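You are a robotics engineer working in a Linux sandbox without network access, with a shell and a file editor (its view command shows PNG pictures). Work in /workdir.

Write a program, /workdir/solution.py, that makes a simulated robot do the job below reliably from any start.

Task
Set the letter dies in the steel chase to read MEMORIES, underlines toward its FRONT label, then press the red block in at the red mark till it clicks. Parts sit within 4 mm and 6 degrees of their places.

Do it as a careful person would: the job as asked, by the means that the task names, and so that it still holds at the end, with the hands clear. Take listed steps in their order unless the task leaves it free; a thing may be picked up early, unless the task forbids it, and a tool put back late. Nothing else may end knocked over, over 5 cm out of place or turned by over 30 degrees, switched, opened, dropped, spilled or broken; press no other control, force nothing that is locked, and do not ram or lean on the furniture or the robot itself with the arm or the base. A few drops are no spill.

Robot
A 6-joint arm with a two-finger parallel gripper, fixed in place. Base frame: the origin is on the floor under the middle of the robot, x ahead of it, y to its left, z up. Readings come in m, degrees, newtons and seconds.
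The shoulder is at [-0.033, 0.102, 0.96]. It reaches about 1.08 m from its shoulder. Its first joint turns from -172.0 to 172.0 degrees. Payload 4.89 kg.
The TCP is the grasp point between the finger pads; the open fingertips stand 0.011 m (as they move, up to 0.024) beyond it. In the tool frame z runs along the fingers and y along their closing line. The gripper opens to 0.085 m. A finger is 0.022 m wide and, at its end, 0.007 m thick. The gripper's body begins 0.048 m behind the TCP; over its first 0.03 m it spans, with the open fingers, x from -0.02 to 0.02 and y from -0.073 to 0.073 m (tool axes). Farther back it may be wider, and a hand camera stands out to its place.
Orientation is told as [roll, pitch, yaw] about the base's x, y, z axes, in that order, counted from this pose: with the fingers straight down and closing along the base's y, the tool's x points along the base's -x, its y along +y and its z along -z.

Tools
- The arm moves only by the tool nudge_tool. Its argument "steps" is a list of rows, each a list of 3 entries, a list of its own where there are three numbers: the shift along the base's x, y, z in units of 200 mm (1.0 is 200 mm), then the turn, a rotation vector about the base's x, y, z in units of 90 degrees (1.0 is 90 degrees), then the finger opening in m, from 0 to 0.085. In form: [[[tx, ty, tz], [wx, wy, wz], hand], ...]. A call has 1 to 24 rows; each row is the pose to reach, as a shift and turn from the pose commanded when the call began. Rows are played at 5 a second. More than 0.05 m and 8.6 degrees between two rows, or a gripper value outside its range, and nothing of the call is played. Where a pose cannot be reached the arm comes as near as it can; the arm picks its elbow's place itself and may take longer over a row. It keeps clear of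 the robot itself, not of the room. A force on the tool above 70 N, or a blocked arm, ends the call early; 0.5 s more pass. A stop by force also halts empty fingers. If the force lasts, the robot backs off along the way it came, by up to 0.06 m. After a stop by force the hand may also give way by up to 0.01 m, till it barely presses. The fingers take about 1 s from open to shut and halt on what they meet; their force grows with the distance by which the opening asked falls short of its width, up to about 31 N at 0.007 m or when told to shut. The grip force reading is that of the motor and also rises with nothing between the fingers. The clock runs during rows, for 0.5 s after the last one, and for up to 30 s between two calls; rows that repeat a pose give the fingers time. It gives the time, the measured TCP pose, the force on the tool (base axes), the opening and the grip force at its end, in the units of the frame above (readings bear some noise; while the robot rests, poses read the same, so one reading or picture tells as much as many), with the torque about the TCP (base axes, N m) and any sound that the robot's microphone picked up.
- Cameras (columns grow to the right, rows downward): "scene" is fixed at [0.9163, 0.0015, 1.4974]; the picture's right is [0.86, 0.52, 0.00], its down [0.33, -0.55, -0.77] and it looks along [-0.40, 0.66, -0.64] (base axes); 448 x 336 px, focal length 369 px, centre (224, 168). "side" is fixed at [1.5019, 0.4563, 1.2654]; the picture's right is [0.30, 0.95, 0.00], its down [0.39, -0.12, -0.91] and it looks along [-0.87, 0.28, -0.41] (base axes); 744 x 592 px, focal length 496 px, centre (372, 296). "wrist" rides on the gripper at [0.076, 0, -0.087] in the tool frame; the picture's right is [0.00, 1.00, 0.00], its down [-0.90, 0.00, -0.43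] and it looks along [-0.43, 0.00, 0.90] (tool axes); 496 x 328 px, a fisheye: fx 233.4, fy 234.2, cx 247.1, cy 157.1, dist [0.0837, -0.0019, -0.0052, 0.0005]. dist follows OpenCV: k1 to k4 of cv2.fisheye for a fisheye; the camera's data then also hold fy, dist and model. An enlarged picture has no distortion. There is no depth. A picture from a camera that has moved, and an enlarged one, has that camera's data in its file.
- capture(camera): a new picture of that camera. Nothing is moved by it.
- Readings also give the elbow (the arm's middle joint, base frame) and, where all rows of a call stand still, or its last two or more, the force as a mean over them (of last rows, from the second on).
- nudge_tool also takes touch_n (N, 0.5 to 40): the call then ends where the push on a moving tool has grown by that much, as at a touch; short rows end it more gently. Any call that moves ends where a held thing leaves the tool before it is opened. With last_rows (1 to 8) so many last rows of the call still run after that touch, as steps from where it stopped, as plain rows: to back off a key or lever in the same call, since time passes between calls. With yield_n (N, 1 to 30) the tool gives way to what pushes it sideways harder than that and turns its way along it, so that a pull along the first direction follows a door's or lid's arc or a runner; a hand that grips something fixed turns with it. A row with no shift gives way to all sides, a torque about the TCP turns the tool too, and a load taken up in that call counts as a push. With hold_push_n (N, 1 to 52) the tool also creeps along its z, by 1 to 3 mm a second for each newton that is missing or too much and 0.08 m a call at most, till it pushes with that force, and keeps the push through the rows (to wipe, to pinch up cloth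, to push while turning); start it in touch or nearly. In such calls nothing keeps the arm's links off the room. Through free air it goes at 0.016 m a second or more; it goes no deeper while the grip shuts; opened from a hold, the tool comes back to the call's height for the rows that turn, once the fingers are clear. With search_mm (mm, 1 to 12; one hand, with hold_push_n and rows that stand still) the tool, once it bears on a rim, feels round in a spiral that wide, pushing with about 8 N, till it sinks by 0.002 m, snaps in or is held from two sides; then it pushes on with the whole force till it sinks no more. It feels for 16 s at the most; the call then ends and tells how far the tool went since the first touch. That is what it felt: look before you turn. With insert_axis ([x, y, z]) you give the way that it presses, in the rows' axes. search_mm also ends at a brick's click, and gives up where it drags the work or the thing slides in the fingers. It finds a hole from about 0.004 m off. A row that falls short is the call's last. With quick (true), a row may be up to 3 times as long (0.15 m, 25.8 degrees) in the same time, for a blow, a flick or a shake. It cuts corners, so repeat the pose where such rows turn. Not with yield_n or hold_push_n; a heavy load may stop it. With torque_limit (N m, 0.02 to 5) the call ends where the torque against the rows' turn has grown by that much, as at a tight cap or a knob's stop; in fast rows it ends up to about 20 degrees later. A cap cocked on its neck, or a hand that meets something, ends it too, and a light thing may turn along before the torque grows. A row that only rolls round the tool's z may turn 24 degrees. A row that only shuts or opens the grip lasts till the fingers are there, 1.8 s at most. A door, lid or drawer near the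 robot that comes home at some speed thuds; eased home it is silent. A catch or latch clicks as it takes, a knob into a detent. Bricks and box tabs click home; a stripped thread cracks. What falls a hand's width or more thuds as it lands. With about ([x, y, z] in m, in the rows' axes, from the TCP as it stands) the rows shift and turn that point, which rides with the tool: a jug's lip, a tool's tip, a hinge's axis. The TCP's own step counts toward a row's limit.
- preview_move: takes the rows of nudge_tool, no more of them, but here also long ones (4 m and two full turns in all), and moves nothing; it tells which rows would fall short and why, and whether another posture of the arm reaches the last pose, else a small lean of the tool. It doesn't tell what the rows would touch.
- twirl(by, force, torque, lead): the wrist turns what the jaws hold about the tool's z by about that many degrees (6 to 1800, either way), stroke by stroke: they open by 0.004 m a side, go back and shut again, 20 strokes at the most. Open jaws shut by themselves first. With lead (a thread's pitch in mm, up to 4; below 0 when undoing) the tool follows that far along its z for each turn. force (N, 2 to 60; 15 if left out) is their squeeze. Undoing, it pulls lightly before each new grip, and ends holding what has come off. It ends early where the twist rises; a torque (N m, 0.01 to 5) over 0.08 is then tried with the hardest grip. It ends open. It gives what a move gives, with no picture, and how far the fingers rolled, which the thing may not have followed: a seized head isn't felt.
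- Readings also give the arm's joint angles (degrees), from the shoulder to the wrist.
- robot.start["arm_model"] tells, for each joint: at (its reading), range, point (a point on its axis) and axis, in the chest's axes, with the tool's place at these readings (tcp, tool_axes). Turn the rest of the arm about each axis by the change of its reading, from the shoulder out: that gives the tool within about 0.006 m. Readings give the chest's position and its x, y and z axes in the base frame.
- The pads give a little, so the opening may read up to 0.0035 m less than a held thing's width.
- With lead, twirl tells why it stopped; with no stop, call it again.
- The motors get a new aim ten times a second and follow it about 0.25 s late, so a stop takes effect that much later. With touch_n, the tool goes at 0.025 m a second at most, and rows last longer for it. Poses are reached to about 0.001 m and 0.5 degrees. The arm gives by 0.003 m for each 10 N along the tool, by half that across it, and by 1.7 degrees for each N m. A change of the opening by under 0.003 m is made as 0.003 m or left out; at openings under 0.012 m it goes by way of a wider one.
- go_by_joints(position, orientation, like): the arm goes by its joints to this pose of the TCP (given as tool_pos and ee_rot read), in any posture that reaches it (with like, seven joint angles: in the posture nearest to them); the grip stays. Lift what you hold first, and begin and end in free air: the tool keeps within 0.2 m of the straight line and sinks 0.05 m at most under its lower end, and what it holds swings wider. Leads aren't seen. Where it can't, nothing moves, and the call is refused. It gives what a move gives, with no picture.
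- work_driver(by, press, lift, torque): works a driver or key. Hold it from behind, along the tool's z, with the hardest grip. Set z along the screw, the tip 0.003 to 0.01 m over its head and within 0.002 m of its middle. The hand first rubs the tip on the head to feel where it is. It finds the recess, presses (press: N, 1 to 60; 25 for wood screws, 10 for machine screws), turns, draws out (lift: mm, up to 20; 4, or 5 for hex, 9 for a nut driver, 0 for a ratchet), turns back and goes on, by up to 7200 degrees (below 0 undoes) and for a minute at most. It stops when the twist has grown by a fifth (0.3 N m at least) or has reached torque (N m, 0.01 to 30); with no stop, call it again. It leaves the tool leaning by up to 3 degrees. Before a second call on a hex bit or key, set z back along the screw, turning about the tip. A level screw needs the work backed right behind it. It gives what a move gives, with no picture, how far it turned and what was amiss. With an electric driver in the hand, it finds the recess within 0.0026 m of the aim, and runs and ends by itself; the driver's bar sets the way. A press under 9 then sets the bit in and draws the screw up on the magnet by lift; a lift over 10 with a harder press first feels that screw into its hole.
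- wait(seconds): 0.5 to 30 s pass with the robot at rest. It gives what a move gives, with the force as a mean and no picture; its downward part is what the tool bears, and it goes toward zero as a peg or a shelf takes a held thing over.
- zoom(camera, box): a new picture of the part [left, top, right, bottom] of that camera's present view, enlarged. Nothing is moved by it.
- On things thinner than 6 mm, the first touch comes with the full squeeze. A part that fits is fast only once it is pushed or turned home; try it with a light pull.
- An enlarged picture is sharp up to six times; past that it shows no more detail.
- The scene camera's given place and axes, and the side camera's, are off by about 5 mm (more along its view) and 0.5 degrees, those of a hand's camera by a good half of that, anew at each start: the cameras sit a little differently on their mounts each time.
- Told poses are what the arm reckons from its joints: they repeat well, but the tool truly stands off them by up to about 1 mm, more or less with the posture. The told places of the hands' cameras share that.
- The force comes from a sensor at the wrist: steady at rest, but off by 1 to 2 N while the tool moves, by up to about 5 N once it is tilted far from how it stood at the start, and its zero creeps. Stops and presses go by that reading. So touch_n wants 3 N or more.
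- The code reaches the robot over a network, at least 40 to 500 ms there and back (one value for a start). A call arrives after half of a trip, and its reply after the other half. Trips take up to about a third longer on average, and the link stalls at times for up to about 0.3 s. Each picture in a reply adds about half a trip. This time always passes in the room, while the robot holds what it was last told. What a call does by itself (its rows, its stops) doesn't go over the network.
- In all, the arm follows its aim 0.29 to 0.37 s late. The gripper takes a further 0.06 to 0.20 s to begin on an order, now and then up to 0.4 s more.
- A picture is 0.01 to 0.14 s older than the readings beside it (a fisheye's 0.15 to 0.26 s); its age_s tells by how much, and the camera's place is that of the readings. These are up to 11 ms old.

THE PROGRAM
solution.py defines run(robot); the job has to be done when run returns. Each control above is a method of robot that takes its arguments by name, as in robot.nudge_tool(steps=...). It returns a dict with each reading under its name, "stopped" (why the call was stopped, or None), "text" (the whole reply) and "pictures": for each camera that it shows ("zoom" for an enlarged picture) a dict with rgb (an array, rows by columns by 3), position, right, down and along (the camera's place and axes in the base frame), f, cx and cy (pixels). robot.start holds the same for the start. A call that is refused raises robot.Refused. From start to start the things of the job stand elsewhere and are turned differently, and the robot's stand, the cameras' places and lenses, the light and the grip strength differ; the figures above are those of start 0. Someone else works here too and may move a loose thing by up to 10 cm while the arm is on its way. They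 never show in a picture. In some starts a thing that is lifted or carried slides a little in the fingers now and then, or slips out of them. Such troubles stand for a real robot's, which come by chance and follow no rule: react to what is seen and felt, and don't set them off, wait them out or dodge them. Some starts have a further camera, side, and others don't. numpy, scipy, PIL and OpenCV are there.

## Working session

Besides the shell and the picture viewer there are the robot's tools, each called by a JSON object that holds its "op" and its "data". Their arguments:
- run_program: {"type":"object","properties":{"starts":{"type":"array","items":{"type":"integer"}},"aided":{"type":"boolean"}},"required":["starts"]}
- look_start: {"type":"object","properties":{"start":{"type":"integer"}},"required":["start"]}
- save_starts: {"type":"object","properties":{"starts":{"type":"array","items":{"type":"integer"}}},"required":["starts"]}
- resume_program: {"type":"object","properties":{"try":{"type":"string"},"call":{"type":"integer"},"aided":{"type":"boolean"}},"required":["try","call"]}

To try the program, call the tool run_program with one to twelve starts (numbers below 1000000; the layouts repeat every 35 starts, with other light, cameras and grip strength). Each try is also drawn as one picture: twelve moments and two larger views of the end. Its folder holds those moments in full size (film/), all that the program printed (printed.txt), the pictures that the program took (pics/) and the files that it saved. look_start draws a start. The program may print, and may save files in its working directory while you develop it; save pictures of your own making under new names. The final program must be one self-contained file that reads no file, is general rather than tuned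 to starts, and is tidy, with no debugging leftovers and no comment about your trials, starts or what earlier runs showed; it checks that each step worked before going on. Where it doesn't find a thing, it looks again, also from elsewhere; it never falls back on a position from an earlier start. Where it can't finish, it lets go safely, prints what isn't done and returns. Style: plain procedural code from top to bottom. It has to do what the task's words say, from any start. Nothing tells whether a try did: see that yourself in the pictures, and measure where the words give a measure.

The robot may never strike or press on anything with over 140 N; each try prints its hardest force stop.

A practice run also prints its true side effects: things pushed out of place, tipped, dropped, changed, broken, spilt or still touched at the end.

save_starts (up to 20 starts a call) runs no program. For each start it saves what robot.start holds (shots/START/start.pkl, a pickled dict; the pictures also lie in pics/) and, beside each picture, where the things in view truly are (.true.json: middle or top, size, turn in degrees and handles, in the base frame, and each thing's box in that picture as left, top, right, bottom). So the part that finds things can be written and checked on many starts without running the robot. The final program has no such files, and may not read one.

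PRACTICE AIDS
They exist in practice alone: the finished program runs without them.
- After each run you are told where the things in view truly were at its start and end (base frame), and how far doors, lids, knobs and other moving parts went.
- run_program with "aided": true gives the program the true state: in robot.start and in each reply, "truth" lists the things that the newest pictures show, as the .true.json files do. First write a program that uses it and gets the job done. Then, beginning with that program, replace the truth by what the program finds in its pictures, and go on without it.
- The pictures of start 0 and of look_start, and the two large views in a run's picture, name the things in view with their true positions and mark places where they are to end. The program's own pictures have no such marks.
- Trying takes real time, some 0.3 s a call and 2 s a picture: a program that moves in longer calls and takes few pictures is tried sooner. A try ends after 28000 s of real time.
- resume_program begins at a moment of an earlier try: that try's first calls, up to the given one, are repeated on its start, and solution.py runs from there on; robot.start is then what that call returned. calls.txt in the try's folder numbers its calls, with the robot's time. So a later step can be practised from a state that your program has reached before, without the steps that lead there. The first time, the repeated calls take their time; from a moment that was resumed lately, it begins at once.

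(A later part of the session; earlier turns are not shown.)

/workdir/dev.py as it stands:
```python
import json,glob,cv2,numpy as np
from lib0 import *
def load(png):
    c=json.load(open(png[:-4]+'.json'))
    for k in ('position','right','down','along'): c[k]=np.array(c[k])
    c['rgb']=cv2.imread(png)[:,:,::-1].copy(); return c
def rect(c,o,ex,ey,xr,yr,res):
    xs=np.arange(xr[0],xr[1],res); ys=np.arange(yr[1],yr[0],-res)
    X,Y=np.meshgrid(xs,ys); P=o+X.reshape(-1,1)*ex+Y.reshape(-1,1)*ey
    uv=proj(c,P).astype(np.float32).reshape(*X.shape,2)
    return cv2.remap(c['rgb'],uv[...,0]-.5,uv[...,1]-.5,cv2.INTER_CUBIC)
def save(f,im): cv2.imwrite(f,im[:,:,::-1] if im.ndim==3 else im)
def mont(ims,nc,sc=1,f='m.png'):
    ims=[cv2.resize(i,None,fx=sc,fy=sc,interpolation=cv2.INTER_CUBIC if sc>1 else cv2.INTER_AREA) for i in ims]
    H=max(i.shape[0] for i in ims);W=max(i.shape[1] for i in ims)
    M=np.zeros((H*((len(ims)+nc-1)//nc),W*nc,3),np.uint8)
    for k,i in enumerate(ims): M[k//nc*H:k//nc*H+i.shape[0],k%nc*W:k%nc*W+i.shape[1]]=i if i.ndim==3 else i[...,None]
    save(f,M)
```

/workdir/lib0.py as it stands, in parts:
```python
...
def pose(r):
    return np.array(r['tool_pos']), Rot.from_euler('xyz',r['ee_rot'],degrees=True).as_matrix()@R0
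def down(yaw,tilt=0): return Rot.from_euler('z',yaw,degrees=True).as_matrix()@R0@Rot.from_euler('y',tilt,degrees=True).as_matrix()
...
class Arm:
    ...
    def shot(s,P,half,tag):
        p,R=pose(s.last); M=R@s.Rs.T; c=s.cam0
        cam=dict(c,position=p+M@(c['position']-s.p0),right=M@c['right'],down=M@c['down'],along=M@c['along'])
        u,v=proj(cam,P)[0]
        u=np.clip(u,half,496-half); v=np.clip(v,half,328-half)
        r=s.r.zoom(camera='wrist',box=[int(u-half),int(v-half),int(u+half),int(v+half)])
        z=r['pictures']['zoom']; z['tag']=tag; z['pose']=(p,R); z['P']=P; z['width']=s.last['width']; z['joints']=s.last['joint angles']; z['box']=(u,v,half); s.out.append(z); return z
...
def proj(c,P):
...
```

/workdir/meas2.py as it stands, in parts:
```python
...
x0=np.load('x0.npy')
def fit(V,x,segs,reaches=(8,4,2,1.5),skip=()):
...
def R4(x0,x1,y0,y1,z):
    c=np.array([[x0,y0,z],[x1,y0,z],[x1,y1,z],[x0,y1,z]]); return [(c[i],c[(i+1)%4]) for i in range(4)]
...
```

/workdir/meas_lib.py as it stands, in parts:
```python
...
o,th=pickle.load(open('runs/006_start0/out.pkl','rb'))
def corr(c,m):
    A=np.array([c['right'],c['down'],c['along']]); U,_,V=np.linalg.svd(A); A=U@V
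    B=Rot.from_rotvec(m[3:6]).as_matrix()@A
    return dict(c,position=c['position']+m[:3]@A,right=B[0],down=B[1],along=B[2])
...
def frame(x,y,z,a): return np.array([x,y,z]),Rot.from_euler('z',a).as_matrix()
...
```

View /workdir/m.jpg

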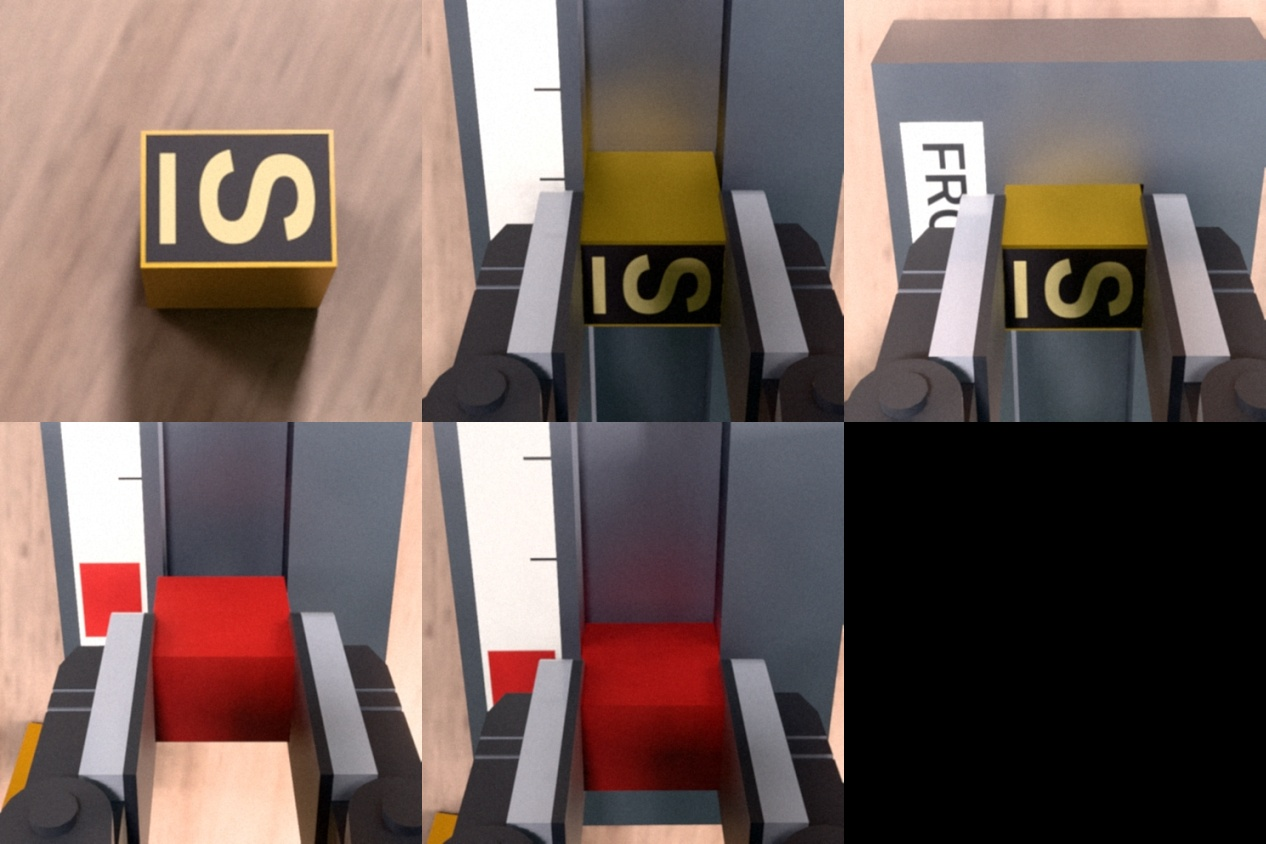

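```bash
cd /workdir
cat > tab.py <<'E'
import json,pickle,glob,numpy as np
def things(s):
    th={}
    for f in sorted(glob.glob(f'shots/{s}/pics/*.true.json')):
        for t in json.load(open(f))['things']: th[(t['name'],tuple(t['centre']))]=t
    return list(th.values())
if __name__=='__main__':
  for s in range(35):
    d=pickle.load(open(f'shots/{s}/start.pkl','rb')); th=things(s)
    b=np.array(d['arm_model']['point'][0][:2]); ch=[t for t in th if t['name']=='steel chase'][0]
    c=np.array(ch['centre'][:2]); y=np.radians(ch['yaw']); E=np.array([[np.cos(y),np.sin(y)],[-np.sin(y),np.cos(y)]])
    P=np.array([t['centre'][:2] for t in th if t['name']=='letter die']+[t['centre'][:2] for t in th if t['name']=='locking block']); L=(P-c)@E.T
    D=np.linalg.norm(P[:,None]-P,axis=2)+np.eye(len(P)); r=np.linalg.norm(P-b,axis=1)
    gap=np.linalg.norm(np.maximum(np.abs(L)-[.095,.031],0),axis=1).min()
    print(s,b,'slot r',np.round([np.linalg.norm(c+k*.065*E[0]-b) for k in(-1,1)],3),'skew',round((np.degrees(y-np.arctan2(*(c-b)[::-1]))+180)%180-90),'die r',r[:8].min().round(2),r[:8].max().round(3),'blk',r[8].round(3),'sep',D.min().round(3),'gap',gap.round(3),'x',L[:,0].min().round(2),L[:,0].max().round(2),'y',L[:,1].min().round(2),L[:,1].max().round(2))
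E
python3 tab.py
```

```text
0 [0.06 0.  ] slot r [0.827 0.85 ] skew 10 die r 0.65 0.835 blk 0.884 sep 0.043 gap 0.024 x -0.19 0.2 y -0.17 0.01
1 [0.06 0.  ] slot r [0.881 0.909] skew 12 die r 0.73 0.941 blk 0.807 sep 0.039 gap 0.037 x -0.2 0.14 y -0.15 0.01
2 [0.06 0.  ] slot r [0.81 0.87] skew 28 die r 0.63 0.866 blk 0.812 sep 0.043 gap 0.049 x -0.18 0.17 y -0.2 0.06
3 [0.06 0.  ] slot r [0.858 0.917] skew 27 die r 0.68 0.858 blk 0.801 sep 0.047 gap 0.073 x -0.24 0.08 y -0.18 0.05
4 [0.06 0.  ] slot r [0.891 0.835] skew -26 die r 0.68 0.82 blk 0.796 sep 0.046 gap 0.053 x -0.15 0.2 y -0.22 0.0
5 [0.06 0.  ] slot r [0.789 0.765] skew -11 die r 0.61 0.797 blk 0.752 sep 0.054 gap 0.041 x -0.15 0.23 y -0.18 0.04
6 [0.06 0.  ] slot r [0.823 0.8  ] skew -10 die r 0.65 0.823 blk 0.723 sep 0.052 gap 0.046 x -0.2 0.24 y -0.15 0.02
7 [0.06 0.  ] slot r [0.801 0.761] skew -18 die r 0.64 0.771 blk 0.754 sep 0.046 gap 0.031 x -0.22 0.18 y -0.16 0.01
8 [0.06 0.  ] slot r [0.802 0.768] skew -16 die r 0.6 0.804 blk 0.699 sep 0.044 gap 0.042 x -0.14 0.18 y -0.19 0.05
9 [0.06 0.  ] slot r [0.803 0.836] skew 15 die r 0.66 0.853 blk 0.781 sep 0.063 gap 0.034 x -0.21 0.15 y -0.19 0.06
10 [0.06 0.  ] slot r [0.822 0.869] skew 21 die r 0.69 0.881 blk 0.842 sep 0.043 gap 0.041 x -0.19 0.21 y -0.13 -0.02
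11 [0.06 0.  ] slot r [0.984 0.952] skew -14 die r 0.82 0.87 blk 0.893 sep 0.047 gap 0.047 x -0.12 0.2 y -0.19 -0.04
12 [0.06 0.  ] slot r [0.896 0.877] skew -8 die r 0.68 0.85 blk 0.789 sep 0.045 gap 0.04 x -0.19 0.15 y -0.2 -0.06
13 [0.06 0.  ] slot r [0.879 0.932] skew 24 die r 0.74 0.922 blk 0.871 sep 0.048 gap 0.047 x -0.24 0.13 y -0.18 0.07
14 [0.06 0.  ] slot r [0.976 0.976] skew 0 die r 0.76 0.908 blk 0.825 sep 0.054 gap 0.037 x -0.15 0.15 y -0.21 -0.07
15 [0.06 0.  ] slot r [0.854 0.842] skew -5 die r 0.63 0.815 blk 0.865 sep 0.051 gap 0.046 x -0.12 0.24 y -0.22 0.01
16 [0.06 0.  ] slot r [0.882 0.855] skew -12 die r 0.71 0.906 blk 0.832 sep 0.05 gap 0.036 x -0.17 0.18 y -0.21 0.06
17 [0.06 0.  ] slot r [0.799 0.813] skew 6 die r 0.63 0.786 blk 0.676 sep 0.045 gap 0.038 x -0.14 0.15 y -0.17 -0.01
18 [0.06 0.  ] slot r [0.775 0.787] skew 6 die r 0.57 0.806 blk 0.754 sep 0.048 gap 0.035 x -0.18 0.13 y -0.2 0.02
19 [0.06 0.  ] slot r [0.898 0.925] skew 12 die r 0.73 0.841 blk 0.895 sep 0.055 gap 0.043 x -0.2 0.18 y -0.19 -0.05
20 [0.06 0.  ] slot r [0.793 0.818] skew 11 die r 0.63 0.866 blk 0.785 sep 0.045 gap 0.037 x -0.14 0.18 y -0.17 0.03
21 [0.06 0.  ] slot r [0.929 0.859] skew -33 die r 0.73 0.852 blk 0.866 sep 0.041 gap 0.04 x -0.09 0.24 y -0.23 0.06
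22 [0.06 0.  ] slot r [0.885 0.852] skew -15 die r 0.68 0.902 blk 0.884 sep 0.055 gap 0.054 x -0.17 0.16 y -0.2 0.04
23 [0.06 0.  ] slot r [0.83 0.83] skew 0 die r 0.65 0.829 blk 0.763 sep 0.06 gap 0.037 x -0.26 0.16 y -0.18 -0.01
24 [0.06 0.  ] slot r [0.819 0.814] skew -2 die r 0.67 0.757 blk 0.776 sep 0.046 gap 0.048 x -0.19 0.16 y -0.14 -0.05
25 [0.06 0.  ] slot r [0.907 0.923] skew 7 die r 0.71 0.873 blk 0.907 sep 0.049 gap 0.044 x -0.17 0.16 y -0.2 -0.03
26 [0.06 0.  ] slot r [0.795 0.761] skew -15 die r 0.61 0.736 blk 0.705 sep 0.047 gap 0.053 x -0.12 0.23 y -0.19 -0.04
27 [0.06 0.  ] slot r [0.871 0.833] skew -17 die r 0.68 0.87 blk 0.817 sep 0.043 gap 0.033 x -0.2 0.2 y -0.15 0.05
28 [0.06 0.  ] slot r [0.815 0.847] skew 14 die r 0.67 0.818 blk 0.819 sep 0.047 gap 0.048 x -0.18 0.18 y -0.16 0.01
29 [0.06 0.  ] slot r [0.836 0.791] skew 21 die r 0.61 0.805 blk 0.787 sep 0.043 gap 0.052 x -0.17 0.21 y -0.04 0.23
30 [0.06 0.  ] slot r [0.861 0.854] skew -3 die r 0.67 0.796 blk 0.803 sep 0.041 gap 0.048 x -0.17 0.17 y -0.2 -0.06
31 [0.06 0.  ] slot r [0.808 0.837] skew 13 die r 0.61 0.839 blk 0.772 sep 0.067 gap 0.032 x -0.23 0.19 y -0.2 0.0
32 [0.06 0.  ] slot r [0.838 0.88 ] skew 19 die r 0.7 0.892 blk 0.913 sep 0.04 gap 0.027 x -0.24 0.19 y -0.14 0.08
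33 [0.06 0.  ] slot r [0.867 0.902] skew 16 die r 0.72 0.886 blk 0.935 sep 0.041 gap 0.043 x -0.18 0.21 y -0.16 -0.02
34 [0.06 0.  ] slot r [0.799 0.82 ] skew 9 die r 0.62 0.796 blk 0.714 sep 0.05 gap 0.047 x -0.17 0.22 y -0.18 -0.03
```

```bash
cd /workdir
sed -n '1,/^sk=/p' meas2.py > meas3.py; cat >> meas3.py <<'E'
dies=[t for t in th if t['name']=='letter die']; T={}; ims=[]
Z=.7873
for k,(t,L) in enumerate(zip(dies,'MEMORIES')):
    def sg(v):
        p,R=frame(v[0],v[1],Z,v[2]); return np.array(R4(-.00532,.00532,-.00904,-.00723,0))@R.T+p
    d=fit([o[18+k]],np.array([*t['centre'][:2],np.radians(t['yaw'])]),sg,reaches=(6,3,2))
    p,R=frame(d[0],d[1],Z,d[2]); h=.000025
    big=rect(corr(o[18+k],x0[:6]),p,R[:,0],R[:,1],(-.009+h,.009),(-.012,.012-h),.00005); 
    im=big[40:-40,40:-40,1].astype(float); lo,hi=np.percentile(im,[20,92]); b=(im>lo+.58*(hi-lo)).astype(float)
    T.setdefault(L,[]).append(b.reshape(20,20,14,20).mean((1,3)))
    big=big.copy(); cv2.rectangle(big,(20,20),(339,459),(0,255,0),1); ims.append(big)
for r in range(20): print(' '.join(''.join('.123456789'[int(round(v*9))] for v in np.mean(T[L],0)[r]) for L in 'MEORIS'))
mont(ims,4,.7,'m.jpg')
E
python3 meas3.py | tail -20
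```

```text
.............. .............. .............. .............. ......1....... ..............
.............. ..4444444444.. .............. .............. .....5993..... ....356653....
.1221....222.. ..9999999999.. ....356652.... .2999999974... .....5993..... ..2899999981..
.3997....9991. ..9986666666.. ..179999995... .29999999995.. .....5993..... ..8994236996..
.39991..39991. ..996......... ..7984125994.. .2993...1799.. .....5993..... .1995....675..
.39794..59791. ..996......... .2992....599.. .2993....3991. .....5993..... .1996.........
.39697..87791. ..9972222221.. .597.....1992. .2993....5991. .....5993..... ..7998531.....
.395691294791. ..9999999994.. .696......993. .19965556996.. .....5993..... ..179999984...
.395394591791. ..9998888883.. .696......993. .1999999995... .....5993..... ....25799996..
.39519677.791. ..996......... .498.....1992. .199644798.... .....5993..... ........38992.
.395.6995.791. ..996......... .2993....698.. .1993..1995... .....5993..... .123.....3993.
.396.3992.791. ..996......... ..6995236993.. .1993...5992.. .....5993..... .5993....4992.
.395.198..791. ..99877777772. ...69999994... .1993....898.. .....5993..... .19997557998..
..1...11...1.. ..99999999993. ....245541.... .1883....3884. .....5993..... ..2899999971..
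.............. ..33333333331. .............. .............. .....5993..... ....244431....
.............. .............. .............. .............. .............. ..............
.............. .............. .............. .............. .............. ..............
.277777777772. .277777777772. .277777777772. .277777777772. .277777777772. .277777777772.
.399999999993. .399999999993. .399999999993. .399999999993. .399999999993. .399999999993.
.............. .............. .............. .............. .............. ..............
```

View /workdir/m.jpg

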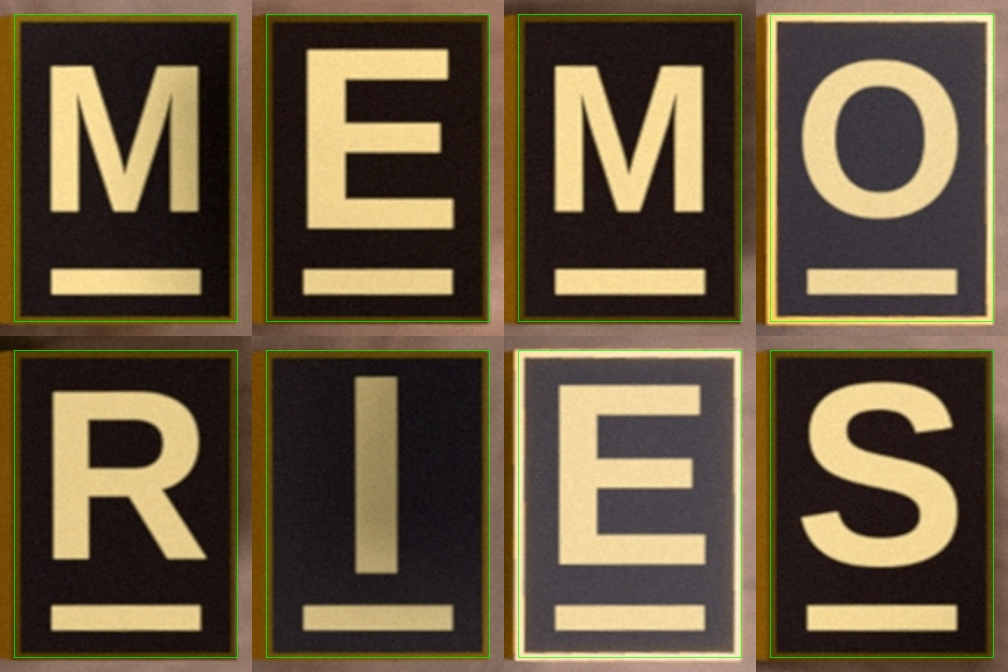

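```bash
cd /workdir; mkdir -p src; cat > src/1_model.py <<'E'
"""Sets the letter dies in the chase to read MEMORIES and locks them with the red block.

Lengths are in millimetres and angles in degrees; poses are 4 x 4 matrices in the base frame.
The chase's frame lies on the table under the middle of its slot, x in the reading direction
and the FRONT label toward -y. A part (die or block) has its frame at its middle, with the
axes of the chase once it is in place.
"""
import itertools

import cv2
import numpy as np
from numpy.linalg import inv, norm
from scipy import ndimage
from scipy.spatial.transform import Rotation

WORD = "MEMORIES"
BLOCK = "red block"
UNREAD = "fallen die"
X, Y, Z = np.eye(3)

PART_HALF = np.array([8.0, 11.0, 13.0])
FACE_Z = 13.7
BLOCK_CHAMFER, DIE_CHAMFER = 2.0, 0.6

CHASE_HALF = np.array([95.3, 31.2, 9.3])
FLOOR_Z, RIM_Z, LABEL_Z = 8.0, 18.1, 18.6
SLOT_END, SLOT_SIDE = 73.3, 11.35
LABEL = (-85.5, 85.5, -27.7, -14.5)
RED_MARK = (57.2, 73.15, -26.6, -15.65)
MARK_MIDDLE = np.array([65.15, -21.1, LABEL_Z])

# The pale share (in ninths) of each square millimetre of the dies' faces.
LETTERS = "MEORIS"
FACE_ART = """
.............. .............. .............. .............. .............. ..............
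.............. ..4444444444.. .............. .............. .....5993..... ....356653....
.1221....222.. ..9999999999.. ....356652.... .2999999974... .....5993..... ..2899999981..
.3997....9991. ..9986666666.. ..179999995... .29999999995.. .....5993..... ..8994236996..
.39991..39991. ..996......... ..7984125994.. .2993...1799.. .....5993..... .1995....675..
.39794..59791. ..996......... .2992....599.. .2993....3991. .....5993..... .1996.........
.39697..87791. ..9972222221.. .597.....1992. .2993....5991. .....5993..... ..7998531.....
.395691294791. ..9999999994.. .696......993. .19965556996.. .....5993..... ..179999984...
.395394591791. ..9998888883.. .696......993. .1999999995... .....5993..... ....25799996..
.39519677.791. ..996......... .498.....1992. .199644798.... .....5993..... ........38992.
.395.6995.791. ..996......... .2993....698.. .1993..1995... .....5993..... .123.....3993.
.396.3992.791. ..996......... ..6995236993.. .1993...5992.. .....5993..... .5993....4992.
.395.198..791. ..99877777772. ...69999994... .1993....898.. .....5993..... .19997557998..
..1...11...1.. ..99999999993. ....245541.... .1883....3884. .....5993..... ..2899999971..
.............. ..33333333331. .............. .............. .....5993..... ....244431....
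.............. .............. .............. .............. .............. ..............
.............. .............. .............. .............. .............. ..............
.277777777772. .277777777772. .277777777772. .277777777772. .277777777772. .277777777772.
.399999999993. .399999999993. .399999999993. .399999999993. .399999999993. .399999999993.
.............. .............. .............. .............. .............. ..............
"""
FACES = {
    letter: np.float32([list(map(int, row))
                        for row in FACE_ART.replace(".", "0").split()[k::len(LETTERS)]]) / 9
    for k, letter in enumerate(LETTERS)
}


# ---------------------------------------------------------------- geometry

def unit(vectors):
    return vectors / np.maximum(norm(vectors, axis=-1, keepdims=True), 1e-9)


def frame(position=(0, 0, 0), turn=(0, 0, 0)):
    pose = np.eye(4)
    pose[:3, :3] = cv2.Rodrigues(np.radians(np.array(turn, float)))[0]
    pose[:3, 3] = position
    return pose


def apply(pose, points):
    return np.asarray(points) @ pose[:3, :3].T + pose[:3, 3]


def turned(pose, pivot, turn):
    return frame(pivot, turn) @ frame(-pivot) @ pose


def turn_between(first, second):
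    return Rotation.from_matrix(second[:3, :3] @ first[:3, :3].T).as_rotvec(degrees=True)


def heading(vector):
    return np.degrees(np.arctan2(vector[1], vector[0]))


def angle(first, second):
    return np.degrees(np.arccos(np.clip(unit(first) @ unit(second), -1, 1)))


def wrapped(degrees):
    return (degrees + 180) % 360 - 180


def grid(xs, ys, zs):
    return np.array(list(itertools.product(xs, ys, zs)), float)


def rectangle(left, right, front, back, z):
    return np.array([[left, front, z], [right, front, z], [right, back, z], [left, back, z]])


def sides(corners):
    return np.stack([corners, np.roll(corners, -1, axis=0)], axis=1)


def box_distance(points, pose, half):
    """The distance of the nearest of the points from a box; below zero inside it."""
    out = np.abs((points - pose[:3, 3]) @ pose[:3, :3]) - half
    return np.min(norm(np.maximum(out, 0), axis=-1) + np.minimum(out.max(axis=-1), 0))


def chase_edges():
    x, y, _ = CHASE_HALF
    outlines = [rectangle(*LABEL, LABEL_Z), rectangle(*RED_MARK, LABEL_Z),
                rectangle(-SLOT_END, SLOT_END, -SLOT_SIDE, SLOT_SIDE, RIM_Z),
                rectangle(-x, x, -y, y, RIM_Z)]
    return np.concatenate([sides(outline) for outline in outlines])


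def part_corners(kind):
    """Three rings of corners: the foot, the upper end of its chamfer, and the head."""
    x, y, z = PART_HALF
    cut = BLOCK_CHAMFER if kind == BLOCK else DIE_CHAMFER
    return np.array([rectangle(cut - x, x - cut, cut - y, y - cut, -z),
                     rectangle(-x, x, -y, y, cut - z), rectangle(-x, x, -y, y, z)])


def part_edges(kind, eye):
    """The edges of a part that are seen from a point in its own frame."""
    corners = part_corners(kind).reshape(-1, 3)
    faces = [[3, 2, 1, 0], [8, 9, 10, 11]]
    faces += [[ring + k, ring + (k + 1) % 4, ring + 4 + (k + 1) % 4, ring + 4 + k]
              for ring in (0, 4) for k in range(4)]
    pairs = set()
    for face in faces:
        a, b, c = corners[face[:3]]
        if np.cross(b - a, c - b) @ (eye - a) > 0:
            pairs |= {tuple(sorted(pair)) for pair in zip(face, face[1:] + face[:1])}
    return corners[np.array(sorted(pairs))]


def solve(residuals, spread, rounds=3):
    """Robust least squares near zero; spread is each unknown's likely size (0 fixes it)."""
    spread = np.array(spread, float)
    free = spread > 0
    prior = 1 / spread[free] ** 2
    values = np.zeros(len(spread))
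    for _ in range(rounds):
        misfit = residuals(values)
        slopes = np.array([(residuals(values + step) - misfit) / 0.15
                           for step in 0.15 * np.eye(len(spread))[free]])
        weighted = slopes / (1 + (misfit / 2) ** 2)
        values[free] -= np.linalg.solve(weighted @ slopes.T + np.diag(prior),
                                        weighted @ misfit + prior * values[free])
    return values


def adjusted(pose, values):
    return pose @ frame(values[:3], values[3:])


E
cat > src/2_vision.py <<'E'
# ---------------------------------------------------------------- pictures

def make_view(picture, mount):
    """A picture with its camera's pose; mount corrects the pose that is told."""
    axes = np.column_stack([picture[name] for name in ("right", "down", "along")])
    told = frame(1000 * np.array(picture["position"]),
                 Rotation.from_matrix(axes).as_rotvec(degrees=True))
    rgb = np.float32(picture["rgb"])
    return dict(picture, rgb=rgb, told=told, pose=told @ mount,
                hidden=np.zeros(rgb.shape[:2], np.float32))


def fisheye_radius(view, off_axis):
    return off_axis * np.polyval([*view["dist"][::-1], 1], off_axis ** 2)


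def project(view, points):
    local = (points - view["pose"][:3, 3]) @ view["pose"][:3, :3]
    across, depth = local[..., :2], local[..., 2:]
    if view.get("model") == "fisheye":
        off_axis = np.arctan2(norm(across, axis=-1, keepdims=True), depth)
        flat = unit(across) * fisheye_radius(view, off_axis)
    else:
        flat = across / np.maximum(depth, 1)
    return flat * [view["f"], view.get("fy", view["f"])] + [view["cx"], view["cy"]]


def ray(view, pixel):
    flat = (np.array(pixel) - [view["cx"], view["cy"]]) / [view["f"], view.get("fy", view["f"])]
    if view.get("model") == "fisheye":
        angles = np.linspace(0, 1.5, 300)
        flat = unit(flat) * np.tan(np.interp(norm(flat), fisheye_radius(view, angles), angles))
    return view["pose"][:3, :3] @ unit(np.append(flat, 1))


def at_height(view, pixel, z):
    eye, way = view["pose"][:3, 3], ray(view, pixel)
    return eye + way * (z - eye[2]) / min(way[2], -0.05)


def pixels_per_mm(view, point):
    return view["f"] / norm(point - view["pose"][:3, 3])


def sample(image, pixels, outside=0.0):
    where = np.float32(pixels.reshape(-1, pixels.shape[-2], 2) - 0.5)
    values = cv2.remap(image, where, None, cv2.INTER_LINEAR, borderValue=outside)
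    return values.reshape(pixels.shape[:-1] + image.shape[2:])


def blurred(image, sigma):
    return cv2.GaussianBlur(image, (0, 0), max(float(sigma), 0.2))


def correlation(values, pattern):
    values = values - values.mean(axis=-1, keepdims=True)
    return unit(values) @ unit(pattern - pattern.mean())


def silhouette(view, solids):
    """A mask of what the convex solids, each given by its corners, cover in a view."""
    mask = np.zeros(view["rgb"].shape[:2], np.uint8)
    for corners in solids:
        pixels = np.clip(project(view, corners.reshape(-1, 3)) - 0.5, -9000, 9000)
        cv2.fillConvexPoly(mask, cv2.convexHull(np.int32(16 * pixels)), 1, shift=4)
    return mask


def solids_of(parts):
    return [apply(part["pose"], part_corners(part["kind"]) * 1.08) for part in parts]


def redness(view):
    red, green, blue = cv2.split(blurred(view["rgb"], 0.7))
    return (red - green - np.abs(green - blue)) / (red + green + blue + 30)


def colour_mask(view, kind):
    """The pixels that have the red of the block, or the brass of the dies."""
    if kind == BLOCK:
        return redness(view) > 0.15
    red, green, blue = cv2.split(blurred(view["rgb"], 1))
    return ((green - blue) / (green + blue + 16) > 0.45) & (green > 0.4 * red) & (green < 1.2 * red)


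# ---------------------------------------------------------------- fitting models to pictures

def trace_edges(view, pose, edges, reach):
    """Seeks a model's edges up to reach from where they are expected in a view."""
    scale = pixels_per_mm(view, pose[:3, 3])
    points, ways = [], []
    for start, end in edges:
        count = int(norm(end - start) / 1.5)
        points += [start + (end - start) * (k + 1) / (count + 1) for k in range(count)]
        ways += [unit(end - start)] * count
    points, ways = np.array(points), np.array(ways)
    pixels = project(view, apply(pose, points))
    along = unit(project(view, apply(pose, points + ways)) - pixels)
    normals = along[:, ::-1] * [-1, 1]
    steps = np.arange(-reach * scale - 2.5, reach * scale + 2.6, 0.25)
    lines = pixels[:, None] + steps[:, None] * normals[:, None]
    profile = np.mean([sample(view["rgb"], lines + k * along[:, None]) for k in range(-2, 3)], 0)
    contrast = norm(ndimage.gaussian_filter1d(profile, 4, axis=1, order=1), axis=2)[:, 6:-6]
    best = contrast.argmax(axis=1)
    in_sight = sample(view["hidden"], lines, outside=1.0).max(axis=1) < 0.5
    found = in_sight & (contrast.max(axis=1) > 0.25) & (best > 0) & (best < contrast.shape[1] - 1)
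    pixels = pixels + steps[best + 6, None] * normals
    return dict(points=points[found], normals=normals[found], pixels=pixels[found],
                noise=max(0.4, 0.12 * scale), expected=in_sight.sum())


def edge_misfit(view, pose, trace):
    offsets = project(view, apply(pose, trace["points"])) - trace["pixels"]
    return (offsets * trace["normals"]).sum(axis=1) / trace["noise"]


def fit_edges(views, pose, kind, spread, reaches=(2.5, 1.5, 1.2)):
    """Fits a part, or the chase for kind None. Gives the pose and the share of edges met."""
    for reach in reaches:
        traces = []
        for view in views:
            eye = apply(inv(pose), view["pose"][:3, 3])
            edges = part_edges(kind, eye) if kind else chase_edges()
            traces.append(trace_edges(view, pose, edges, reach))

        def misfit(values):
            return np.concatenate([edge_misfit(view, adjusted(pose, values), trace)
                                   for view, trace in zip(views, traces)])

        pose = adjusted(pose, solve(misfit, spread))
    met = np.sum(np.abs(misfit(np.zeros(6))) < 2.5)
    return pose, met / max(sum(trace["expected"] for trace in traces), 20)


def fit_mount(views, chases):
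    """Finds how the wrist camera sits from several views and the chase's pose in each."""
    traces = [trace_edges(view, pose, chase_edges(), 0.8) for view, pose in zip(views, chases)]

    def misfit(values):
        mount, chase = adjusted(frame(), values[:6]), adjusted(chases[0], values[6:])
        return np.concatenate([edge_misfit(dict(view, pose=view["told"] @ mount), chase, trace)
                               for view, trace in zip(views, traces)])

    values = solve(misfit, [3, 3, 3, 0.3, 0.3, 0.3, 10, 10, 10, 0, 0, 2], rounds=25)
    met = np.mean(np.abs(misfit(values)) < 2.5)
    return adjusted(frame(), values[:6]), adjusted(chases[0], values[6:]), met


def spot_chase(view):
    """The likeliest pose of the chase, from its red mark and white label, with its score."""
    shades = [(grid([*range(-44, 54, 8), 77, 82], [-24, -18.5], [LABEL_Z]), 1.0),
              (grid([-83, -75, -67, -59, -51], [-25.5, -16.5], [LABEL_Z]), 0.85),
              (grid([61, 65, 69], [-23, -19], [LABEL_Z]), 0.15),
              (grid([-92, -89, 89, 92], [-24, -18], [RIM_Z]), 0.3),
              (grid(range(-84, 85, 12), [-9, 6, 26], [RIM_Z]), 0.25)]
    points = np.concatenate([group for group, _ in shades]) - MARK_MIDDLE
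    pattern = np.concatenate([np.full(len(group), shade) for group, shade in shades])
    yaws = np.arange(0, 360, 1.5)
    fans = np.array([apply(frame(turn=yaw * Z), points) for yaw in yaws])
    red, green = blurred(redness(view), 0.8), blurred(view["rgb"][..., 1], 0.5)
    marks = []
    for level in (0.06, 0.2):
        blobs, count = ndimage.label(red > level)
        numbers = np.arange(1, count + 1)
        for number in numbers[np.argsort(-ndimage.sum(red ** 3, blobs, numbers))[:12]]:
            rows, columns = np.nonzero(blobs == number)
            marks.append((ray(view, [columns.mean() + 0.5, rows.mean() + 0.5]), len(rows)))
    best = (0.0, None)
    for way, area in marks:
        for distance in np.geomspace(120, 2400, 150):
            if way[2] > -0.15 or not 0.3 < area / (-175 * way[2] * (view["f"] / distance) ** 2) < 4:
                continue
            mark = view["pose"][:3, 3] + way * distance
            values = sample(green, project(view, mark + fans), outside=128.0)
            scores = correlation(values, pattern)
            if scores.max() > best[0]:
                best = (scores.max(), frame(mark, yaws[scores.argmax()] * Z) @ frame(-MARK_MIDDLE))
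    return best


def face_points(fineness):
    xs = (np.arange(14 * fineness) + 0.5) / fineness - 7
    ys = 10 - (np.arange(20 * fineness) + 0.5) / fineness
    return np.stack(np.broadcast_arrays(xs[None], ys[:, None], FACE_Z), axis=-1)


def fit_face(views, pose, letter, spread):
    """Fits a die by its printed face. Gives the pose and the least likeness in the views."""
    points = face_points(3)
    pattern = blurred(FACES[letter], 0.6).ravel()
    x, y, _ = face_points(1).reshape(-1, 3).T
    lighting = np.linalg.qr(np.column_stack([pattern, pattern * x, pattern * y, x * 0 + 1, x, y]))[0]
    images = [blurred(view["rgb"][..., 1], 0.12 * pixels_per_mm(view, pose[:3, 3]))
              for view in views]

    def patches(values):
        world = apply(adjusted(pose, values), points)
        cells = [sample(image, project(view, world)).reshape(20, 3, 14, 3).mean(axis=(1, 3))
                 for view, image in zip(views, images)]
        return np.array([blurred(cell, 0.6).ravel() for cell in cells])

    def misfit(values):
        seen = patches(values)
        rest = seen - seen @ lighting @ lighting.T
        return (rest / (0.2 * seen.std(axis=1, keepdims=True) + 0.1)).ravel()

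    values = solve(misfit, spread, rounds=7)
    return adjusted(pose, values), correlation(patches(values), pattern).min()


def read_dies(view, middle, radius):
    """The dies that show their letters near a point, taken to have them at its height."""
    steps = np.arange(-radius, radius) + 0.5
    plane = middle + np.stack(np.broadcast_arrays(steps[None], -steps[:, None], 0.0), axis=-1)
    image = blurred(view["rgb"][..., 1], 0.55 * pixels_per_mm(view, middle))
    flat = sample(image, project(view, plane))
    flat = np.pad(flat, radius // 2, mode="edge")
    centre = (len(flat) - 1) / 2
    hits = []
    for yaw in range(0, 360, 10):
        upright = cv2.warpAffine(flat, cv2.getRotationMatrix2D((centre, centre), -yaw, 1), flat.shape)
        variance = cv2.blur(upright ** 2, (14, 20)) - cv2.blur(upright, (14, 20)) ** 2
        for letter, face in FACES.items():
            scores = cv2.matchTemplate(upright, blurred(face, 0.7), cv2.TM_CCOEFF_NORMED)
            for row, column in np.argwhere((scores > 0.68) & (variance[10:-9, 7:-6] > 60)):
                offset = [column + 6.5 - centre, centre - row - 9.5, -FACE_Z]
                hits.append((scores[row, column], letter, frame(middle, yaw * Z) @ frame(offset)))
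    dies, tried = [], []
    for _, letter, pose in sorted(hits, key=lambda hit: -hit[0]):
        if all(norm(pose[:3, 3] - other) > 9 for other in tried):
            tried.append(pose[:3, 3])
            pose, likeness = fit_face([view], pose, letter, [2, 2, 0, 0, 0, 10])
            _, likeness = fit_face([view], pose, letter, [20, 20, 20, 5, 5, 5])
            if likeness > 0.9:
                dies.append(dict(kind=letter, pose=pose))
    return dies


def overlap(views, masks, kind, pose):
    """How well a part at this pose covers the masks, as intersection over union."""
    corners = apply(pose, part_corners(kind))
    both = either = 1
    for view, mask in zip(views, masks):
        drawn = silhouette(view, [corners]) > 0
        both += np.count_nonzero(drawn & mask)
        either += np.count_nonzero(drawn | mask)
    return both / either


E
cat > t1.py <<'E'
exec(open('src/1_model.py').read()+open('src/2_vision.py').read())
import pickle,time
from tab import things
for s in range(40):
    d=pickle.load(open(f'shots/{s}/start.pkl','rb')); ch=[t for t in things(s) if t['name']=='steel chase'][0]; t0=time.time()
    print(s,end=' ')
    for c,p in d['pictures'].items():
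        sc,pose=spot_chase(make_view(p,frame()))
        if pose is None: print(c,'none',end=' | '); continue
        print(c,f"{sc:.2f} {norm(pose[:3,3]+9*Z-1000*np.array(ch['centre'])):4.0f} {wrapped(heading(pose[:3,0])-ch['yaw']):4.0f}",end=' | ')
    print(round(time.time()-t0,1))
E
python3 t1.py
```

```text
0 scene 0.90   10    1 | wrist 0.92    7   -0 | side 0.91    6    1 | 3.7
1 scene 0.92   57   -2 | wrist 0.94    4   -0 | side 0.79  179   -0 | 3.8
2 scene 0.70  591  120 | wrist 0.85   16    2 | side 0.85  185    0 | 4.0
3 scene 0.80  872   30 | wrist 0.79  504  -94 | side 0.78  316   -1 | 3.3
4 scene 0.91  102    0 | wrist 0.80  315  -39 | side 0.74 1111 -176 | 3.3
5 scene 0.63 1035  -86 | wrist 0.93   16   -2 | side 0.76   18    2 | 3.6
6 scene 0.84  100   -0 | wrist 0.86  131   -2 | side 0.79   18    1 | 3.9
7 scene 0.67  856  -56 | wrist 0.90  125   -0 | side 0.91   11    1 | 3.5
8 scene 0.79  195   -1 | wrist 0.75  340  -74 | side 0.92   12   -1 | 2.9
9 scene 0.90  107   -0 | wrist 0.88  150    1 | side 0.90    7    1 | 3.1
10 scene 0.85  820 -167 | wrist 0.71  546   13 | side 0.78  520  136 | 3.8
11 scene 0.92    8   -0 | wrist 0.69  590 -128 | side 0.73  974  169 | 2.8
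12 scene 0.72  833   66 | wrist 0.75 1077   -8 | side 0.71   10    0 | 3.5
13 scene 0.79  176   -2 | wrist 0.81  505   56 | side 0.74  515  158 | 3.0
14 scene 0.84   98   -2 | wrist 0.86  438  -84 | side 0.97   31   -0 | 3.2
15 scene 0.93  107    0 | wrist 0.94    5    0 | side 0.81  152    0 | 3.2
16 scene 0.87   79   -2 | wrist 0.74  191   67 | side 0.89   13   -0 | 3.9
17 scene 0.84   86   -0 | wrist 0.87    7   -0 | side 0.68  847 -140 | 2.7
18 scene 0.68 1344  149 | wrist 0.80  243  -74 | side 0.87    8    0 | 3.3
19 scene 0.71  597  -71 | wrist 0.80  478   72 | side 0.82  174   -0 | 2.6
20 scene 0.81  126   -1 | wrist 0.95   66    0 | side 0.93   24    0 | 4.0
21 scene 0.87   96   -2 | wrist 0.70  852   62 | side 0.91   10   -0 | 3.1
22 scene 0.91   22    0 | wrist 0.74  694  152 | side 0.92   93    0 | 3.6
23 scene 0.95    8   -0 | wrist 0.68  550  -77 | side 0.94    5   -0 | 2.8
24 scene 0.73  417   -1 | wrist 0.78  404   89 | side 0.92    6    0 | 3.9
25 scene 0.81   23    0 | wrist 0.82  459  -78 | side 0.71 1327 -170 | 4.4
26 scene 0.86  125    1 | wrist 0.95   10   -0 | side 0.74   16    1 | 4.0
27 scene 0.94   21   -0 | wrist 0.94    5    2 | side 0.93    8   -0 | 3.4
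28 scene 0.85  168   -1 | wrist 0.92   27    0 | side 0.76  130    0 | 3.8
29 scene 0.66  704  -48 | wrist 0.69  236 -112 | side 0.72 1109  -52 | 3.2
30 scene 0.91    7   -0 | wrist 0.87   13   -2 | side 0.60  771   -9 | 3.7
31 scene 0.88  220   -1 | wrist 0.84  339   40 | side 0.61  889   90 | 3.4
32 scene 0.86   16   -0 | wrist 0.83    6   -0 | side 0.70 1060  109 | 3.4
33 scene 0.89   26   -0 | wrist 0.70 1767   90 | side 0.88    6   -0 | 3.3
34 scene 0.68  501  112 | wrist 0.91    9   -0 | side 0.87  181    1 | 3.8
35 scene 0.68  540   64 | wrist 0.75  368   73 | side 0.92    9    1 | 3.7
36 scene 0.93   14   -0 | wrist 0.78  434 -130 | side 0.79    9   -0 | 2.2
37 scene 0.65  831   23 | wrist 0.94    4    0 | side 0.83    3    0 | 3.7
38 scene 0.88   74   -1 | wrist 0.67  465 -111 | side 0.85    5    0 | 3.7
39 scene 0.72  213    0 | wrist 0.97   11    0 | side 0.89   13    0 | 3.8
```

```bash
cd /workdir; python3 -c "
from dev import *
from tab import things
ims=[]
for s in (3,10,29,19):
    d=pickle.load(open(f'shots/{s}/start.pkl','rb')); ch=[t for t in things(s) if t['name']=='steel chase'][0]
    for c,p in d['pictures'].items():
        im=p['rgb'].copy(); u,v=proj(p,np.array(ch['centre']))[0]; cv2.circle(im,(int(u),int(v)),45,(0,255,0),1); ims.append(cv2.resize(im,(448,320),interpolation=cv2.INTER_AREA))
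mont(ims,3,1,'m.jpg')"
```

```text
(no output)
```

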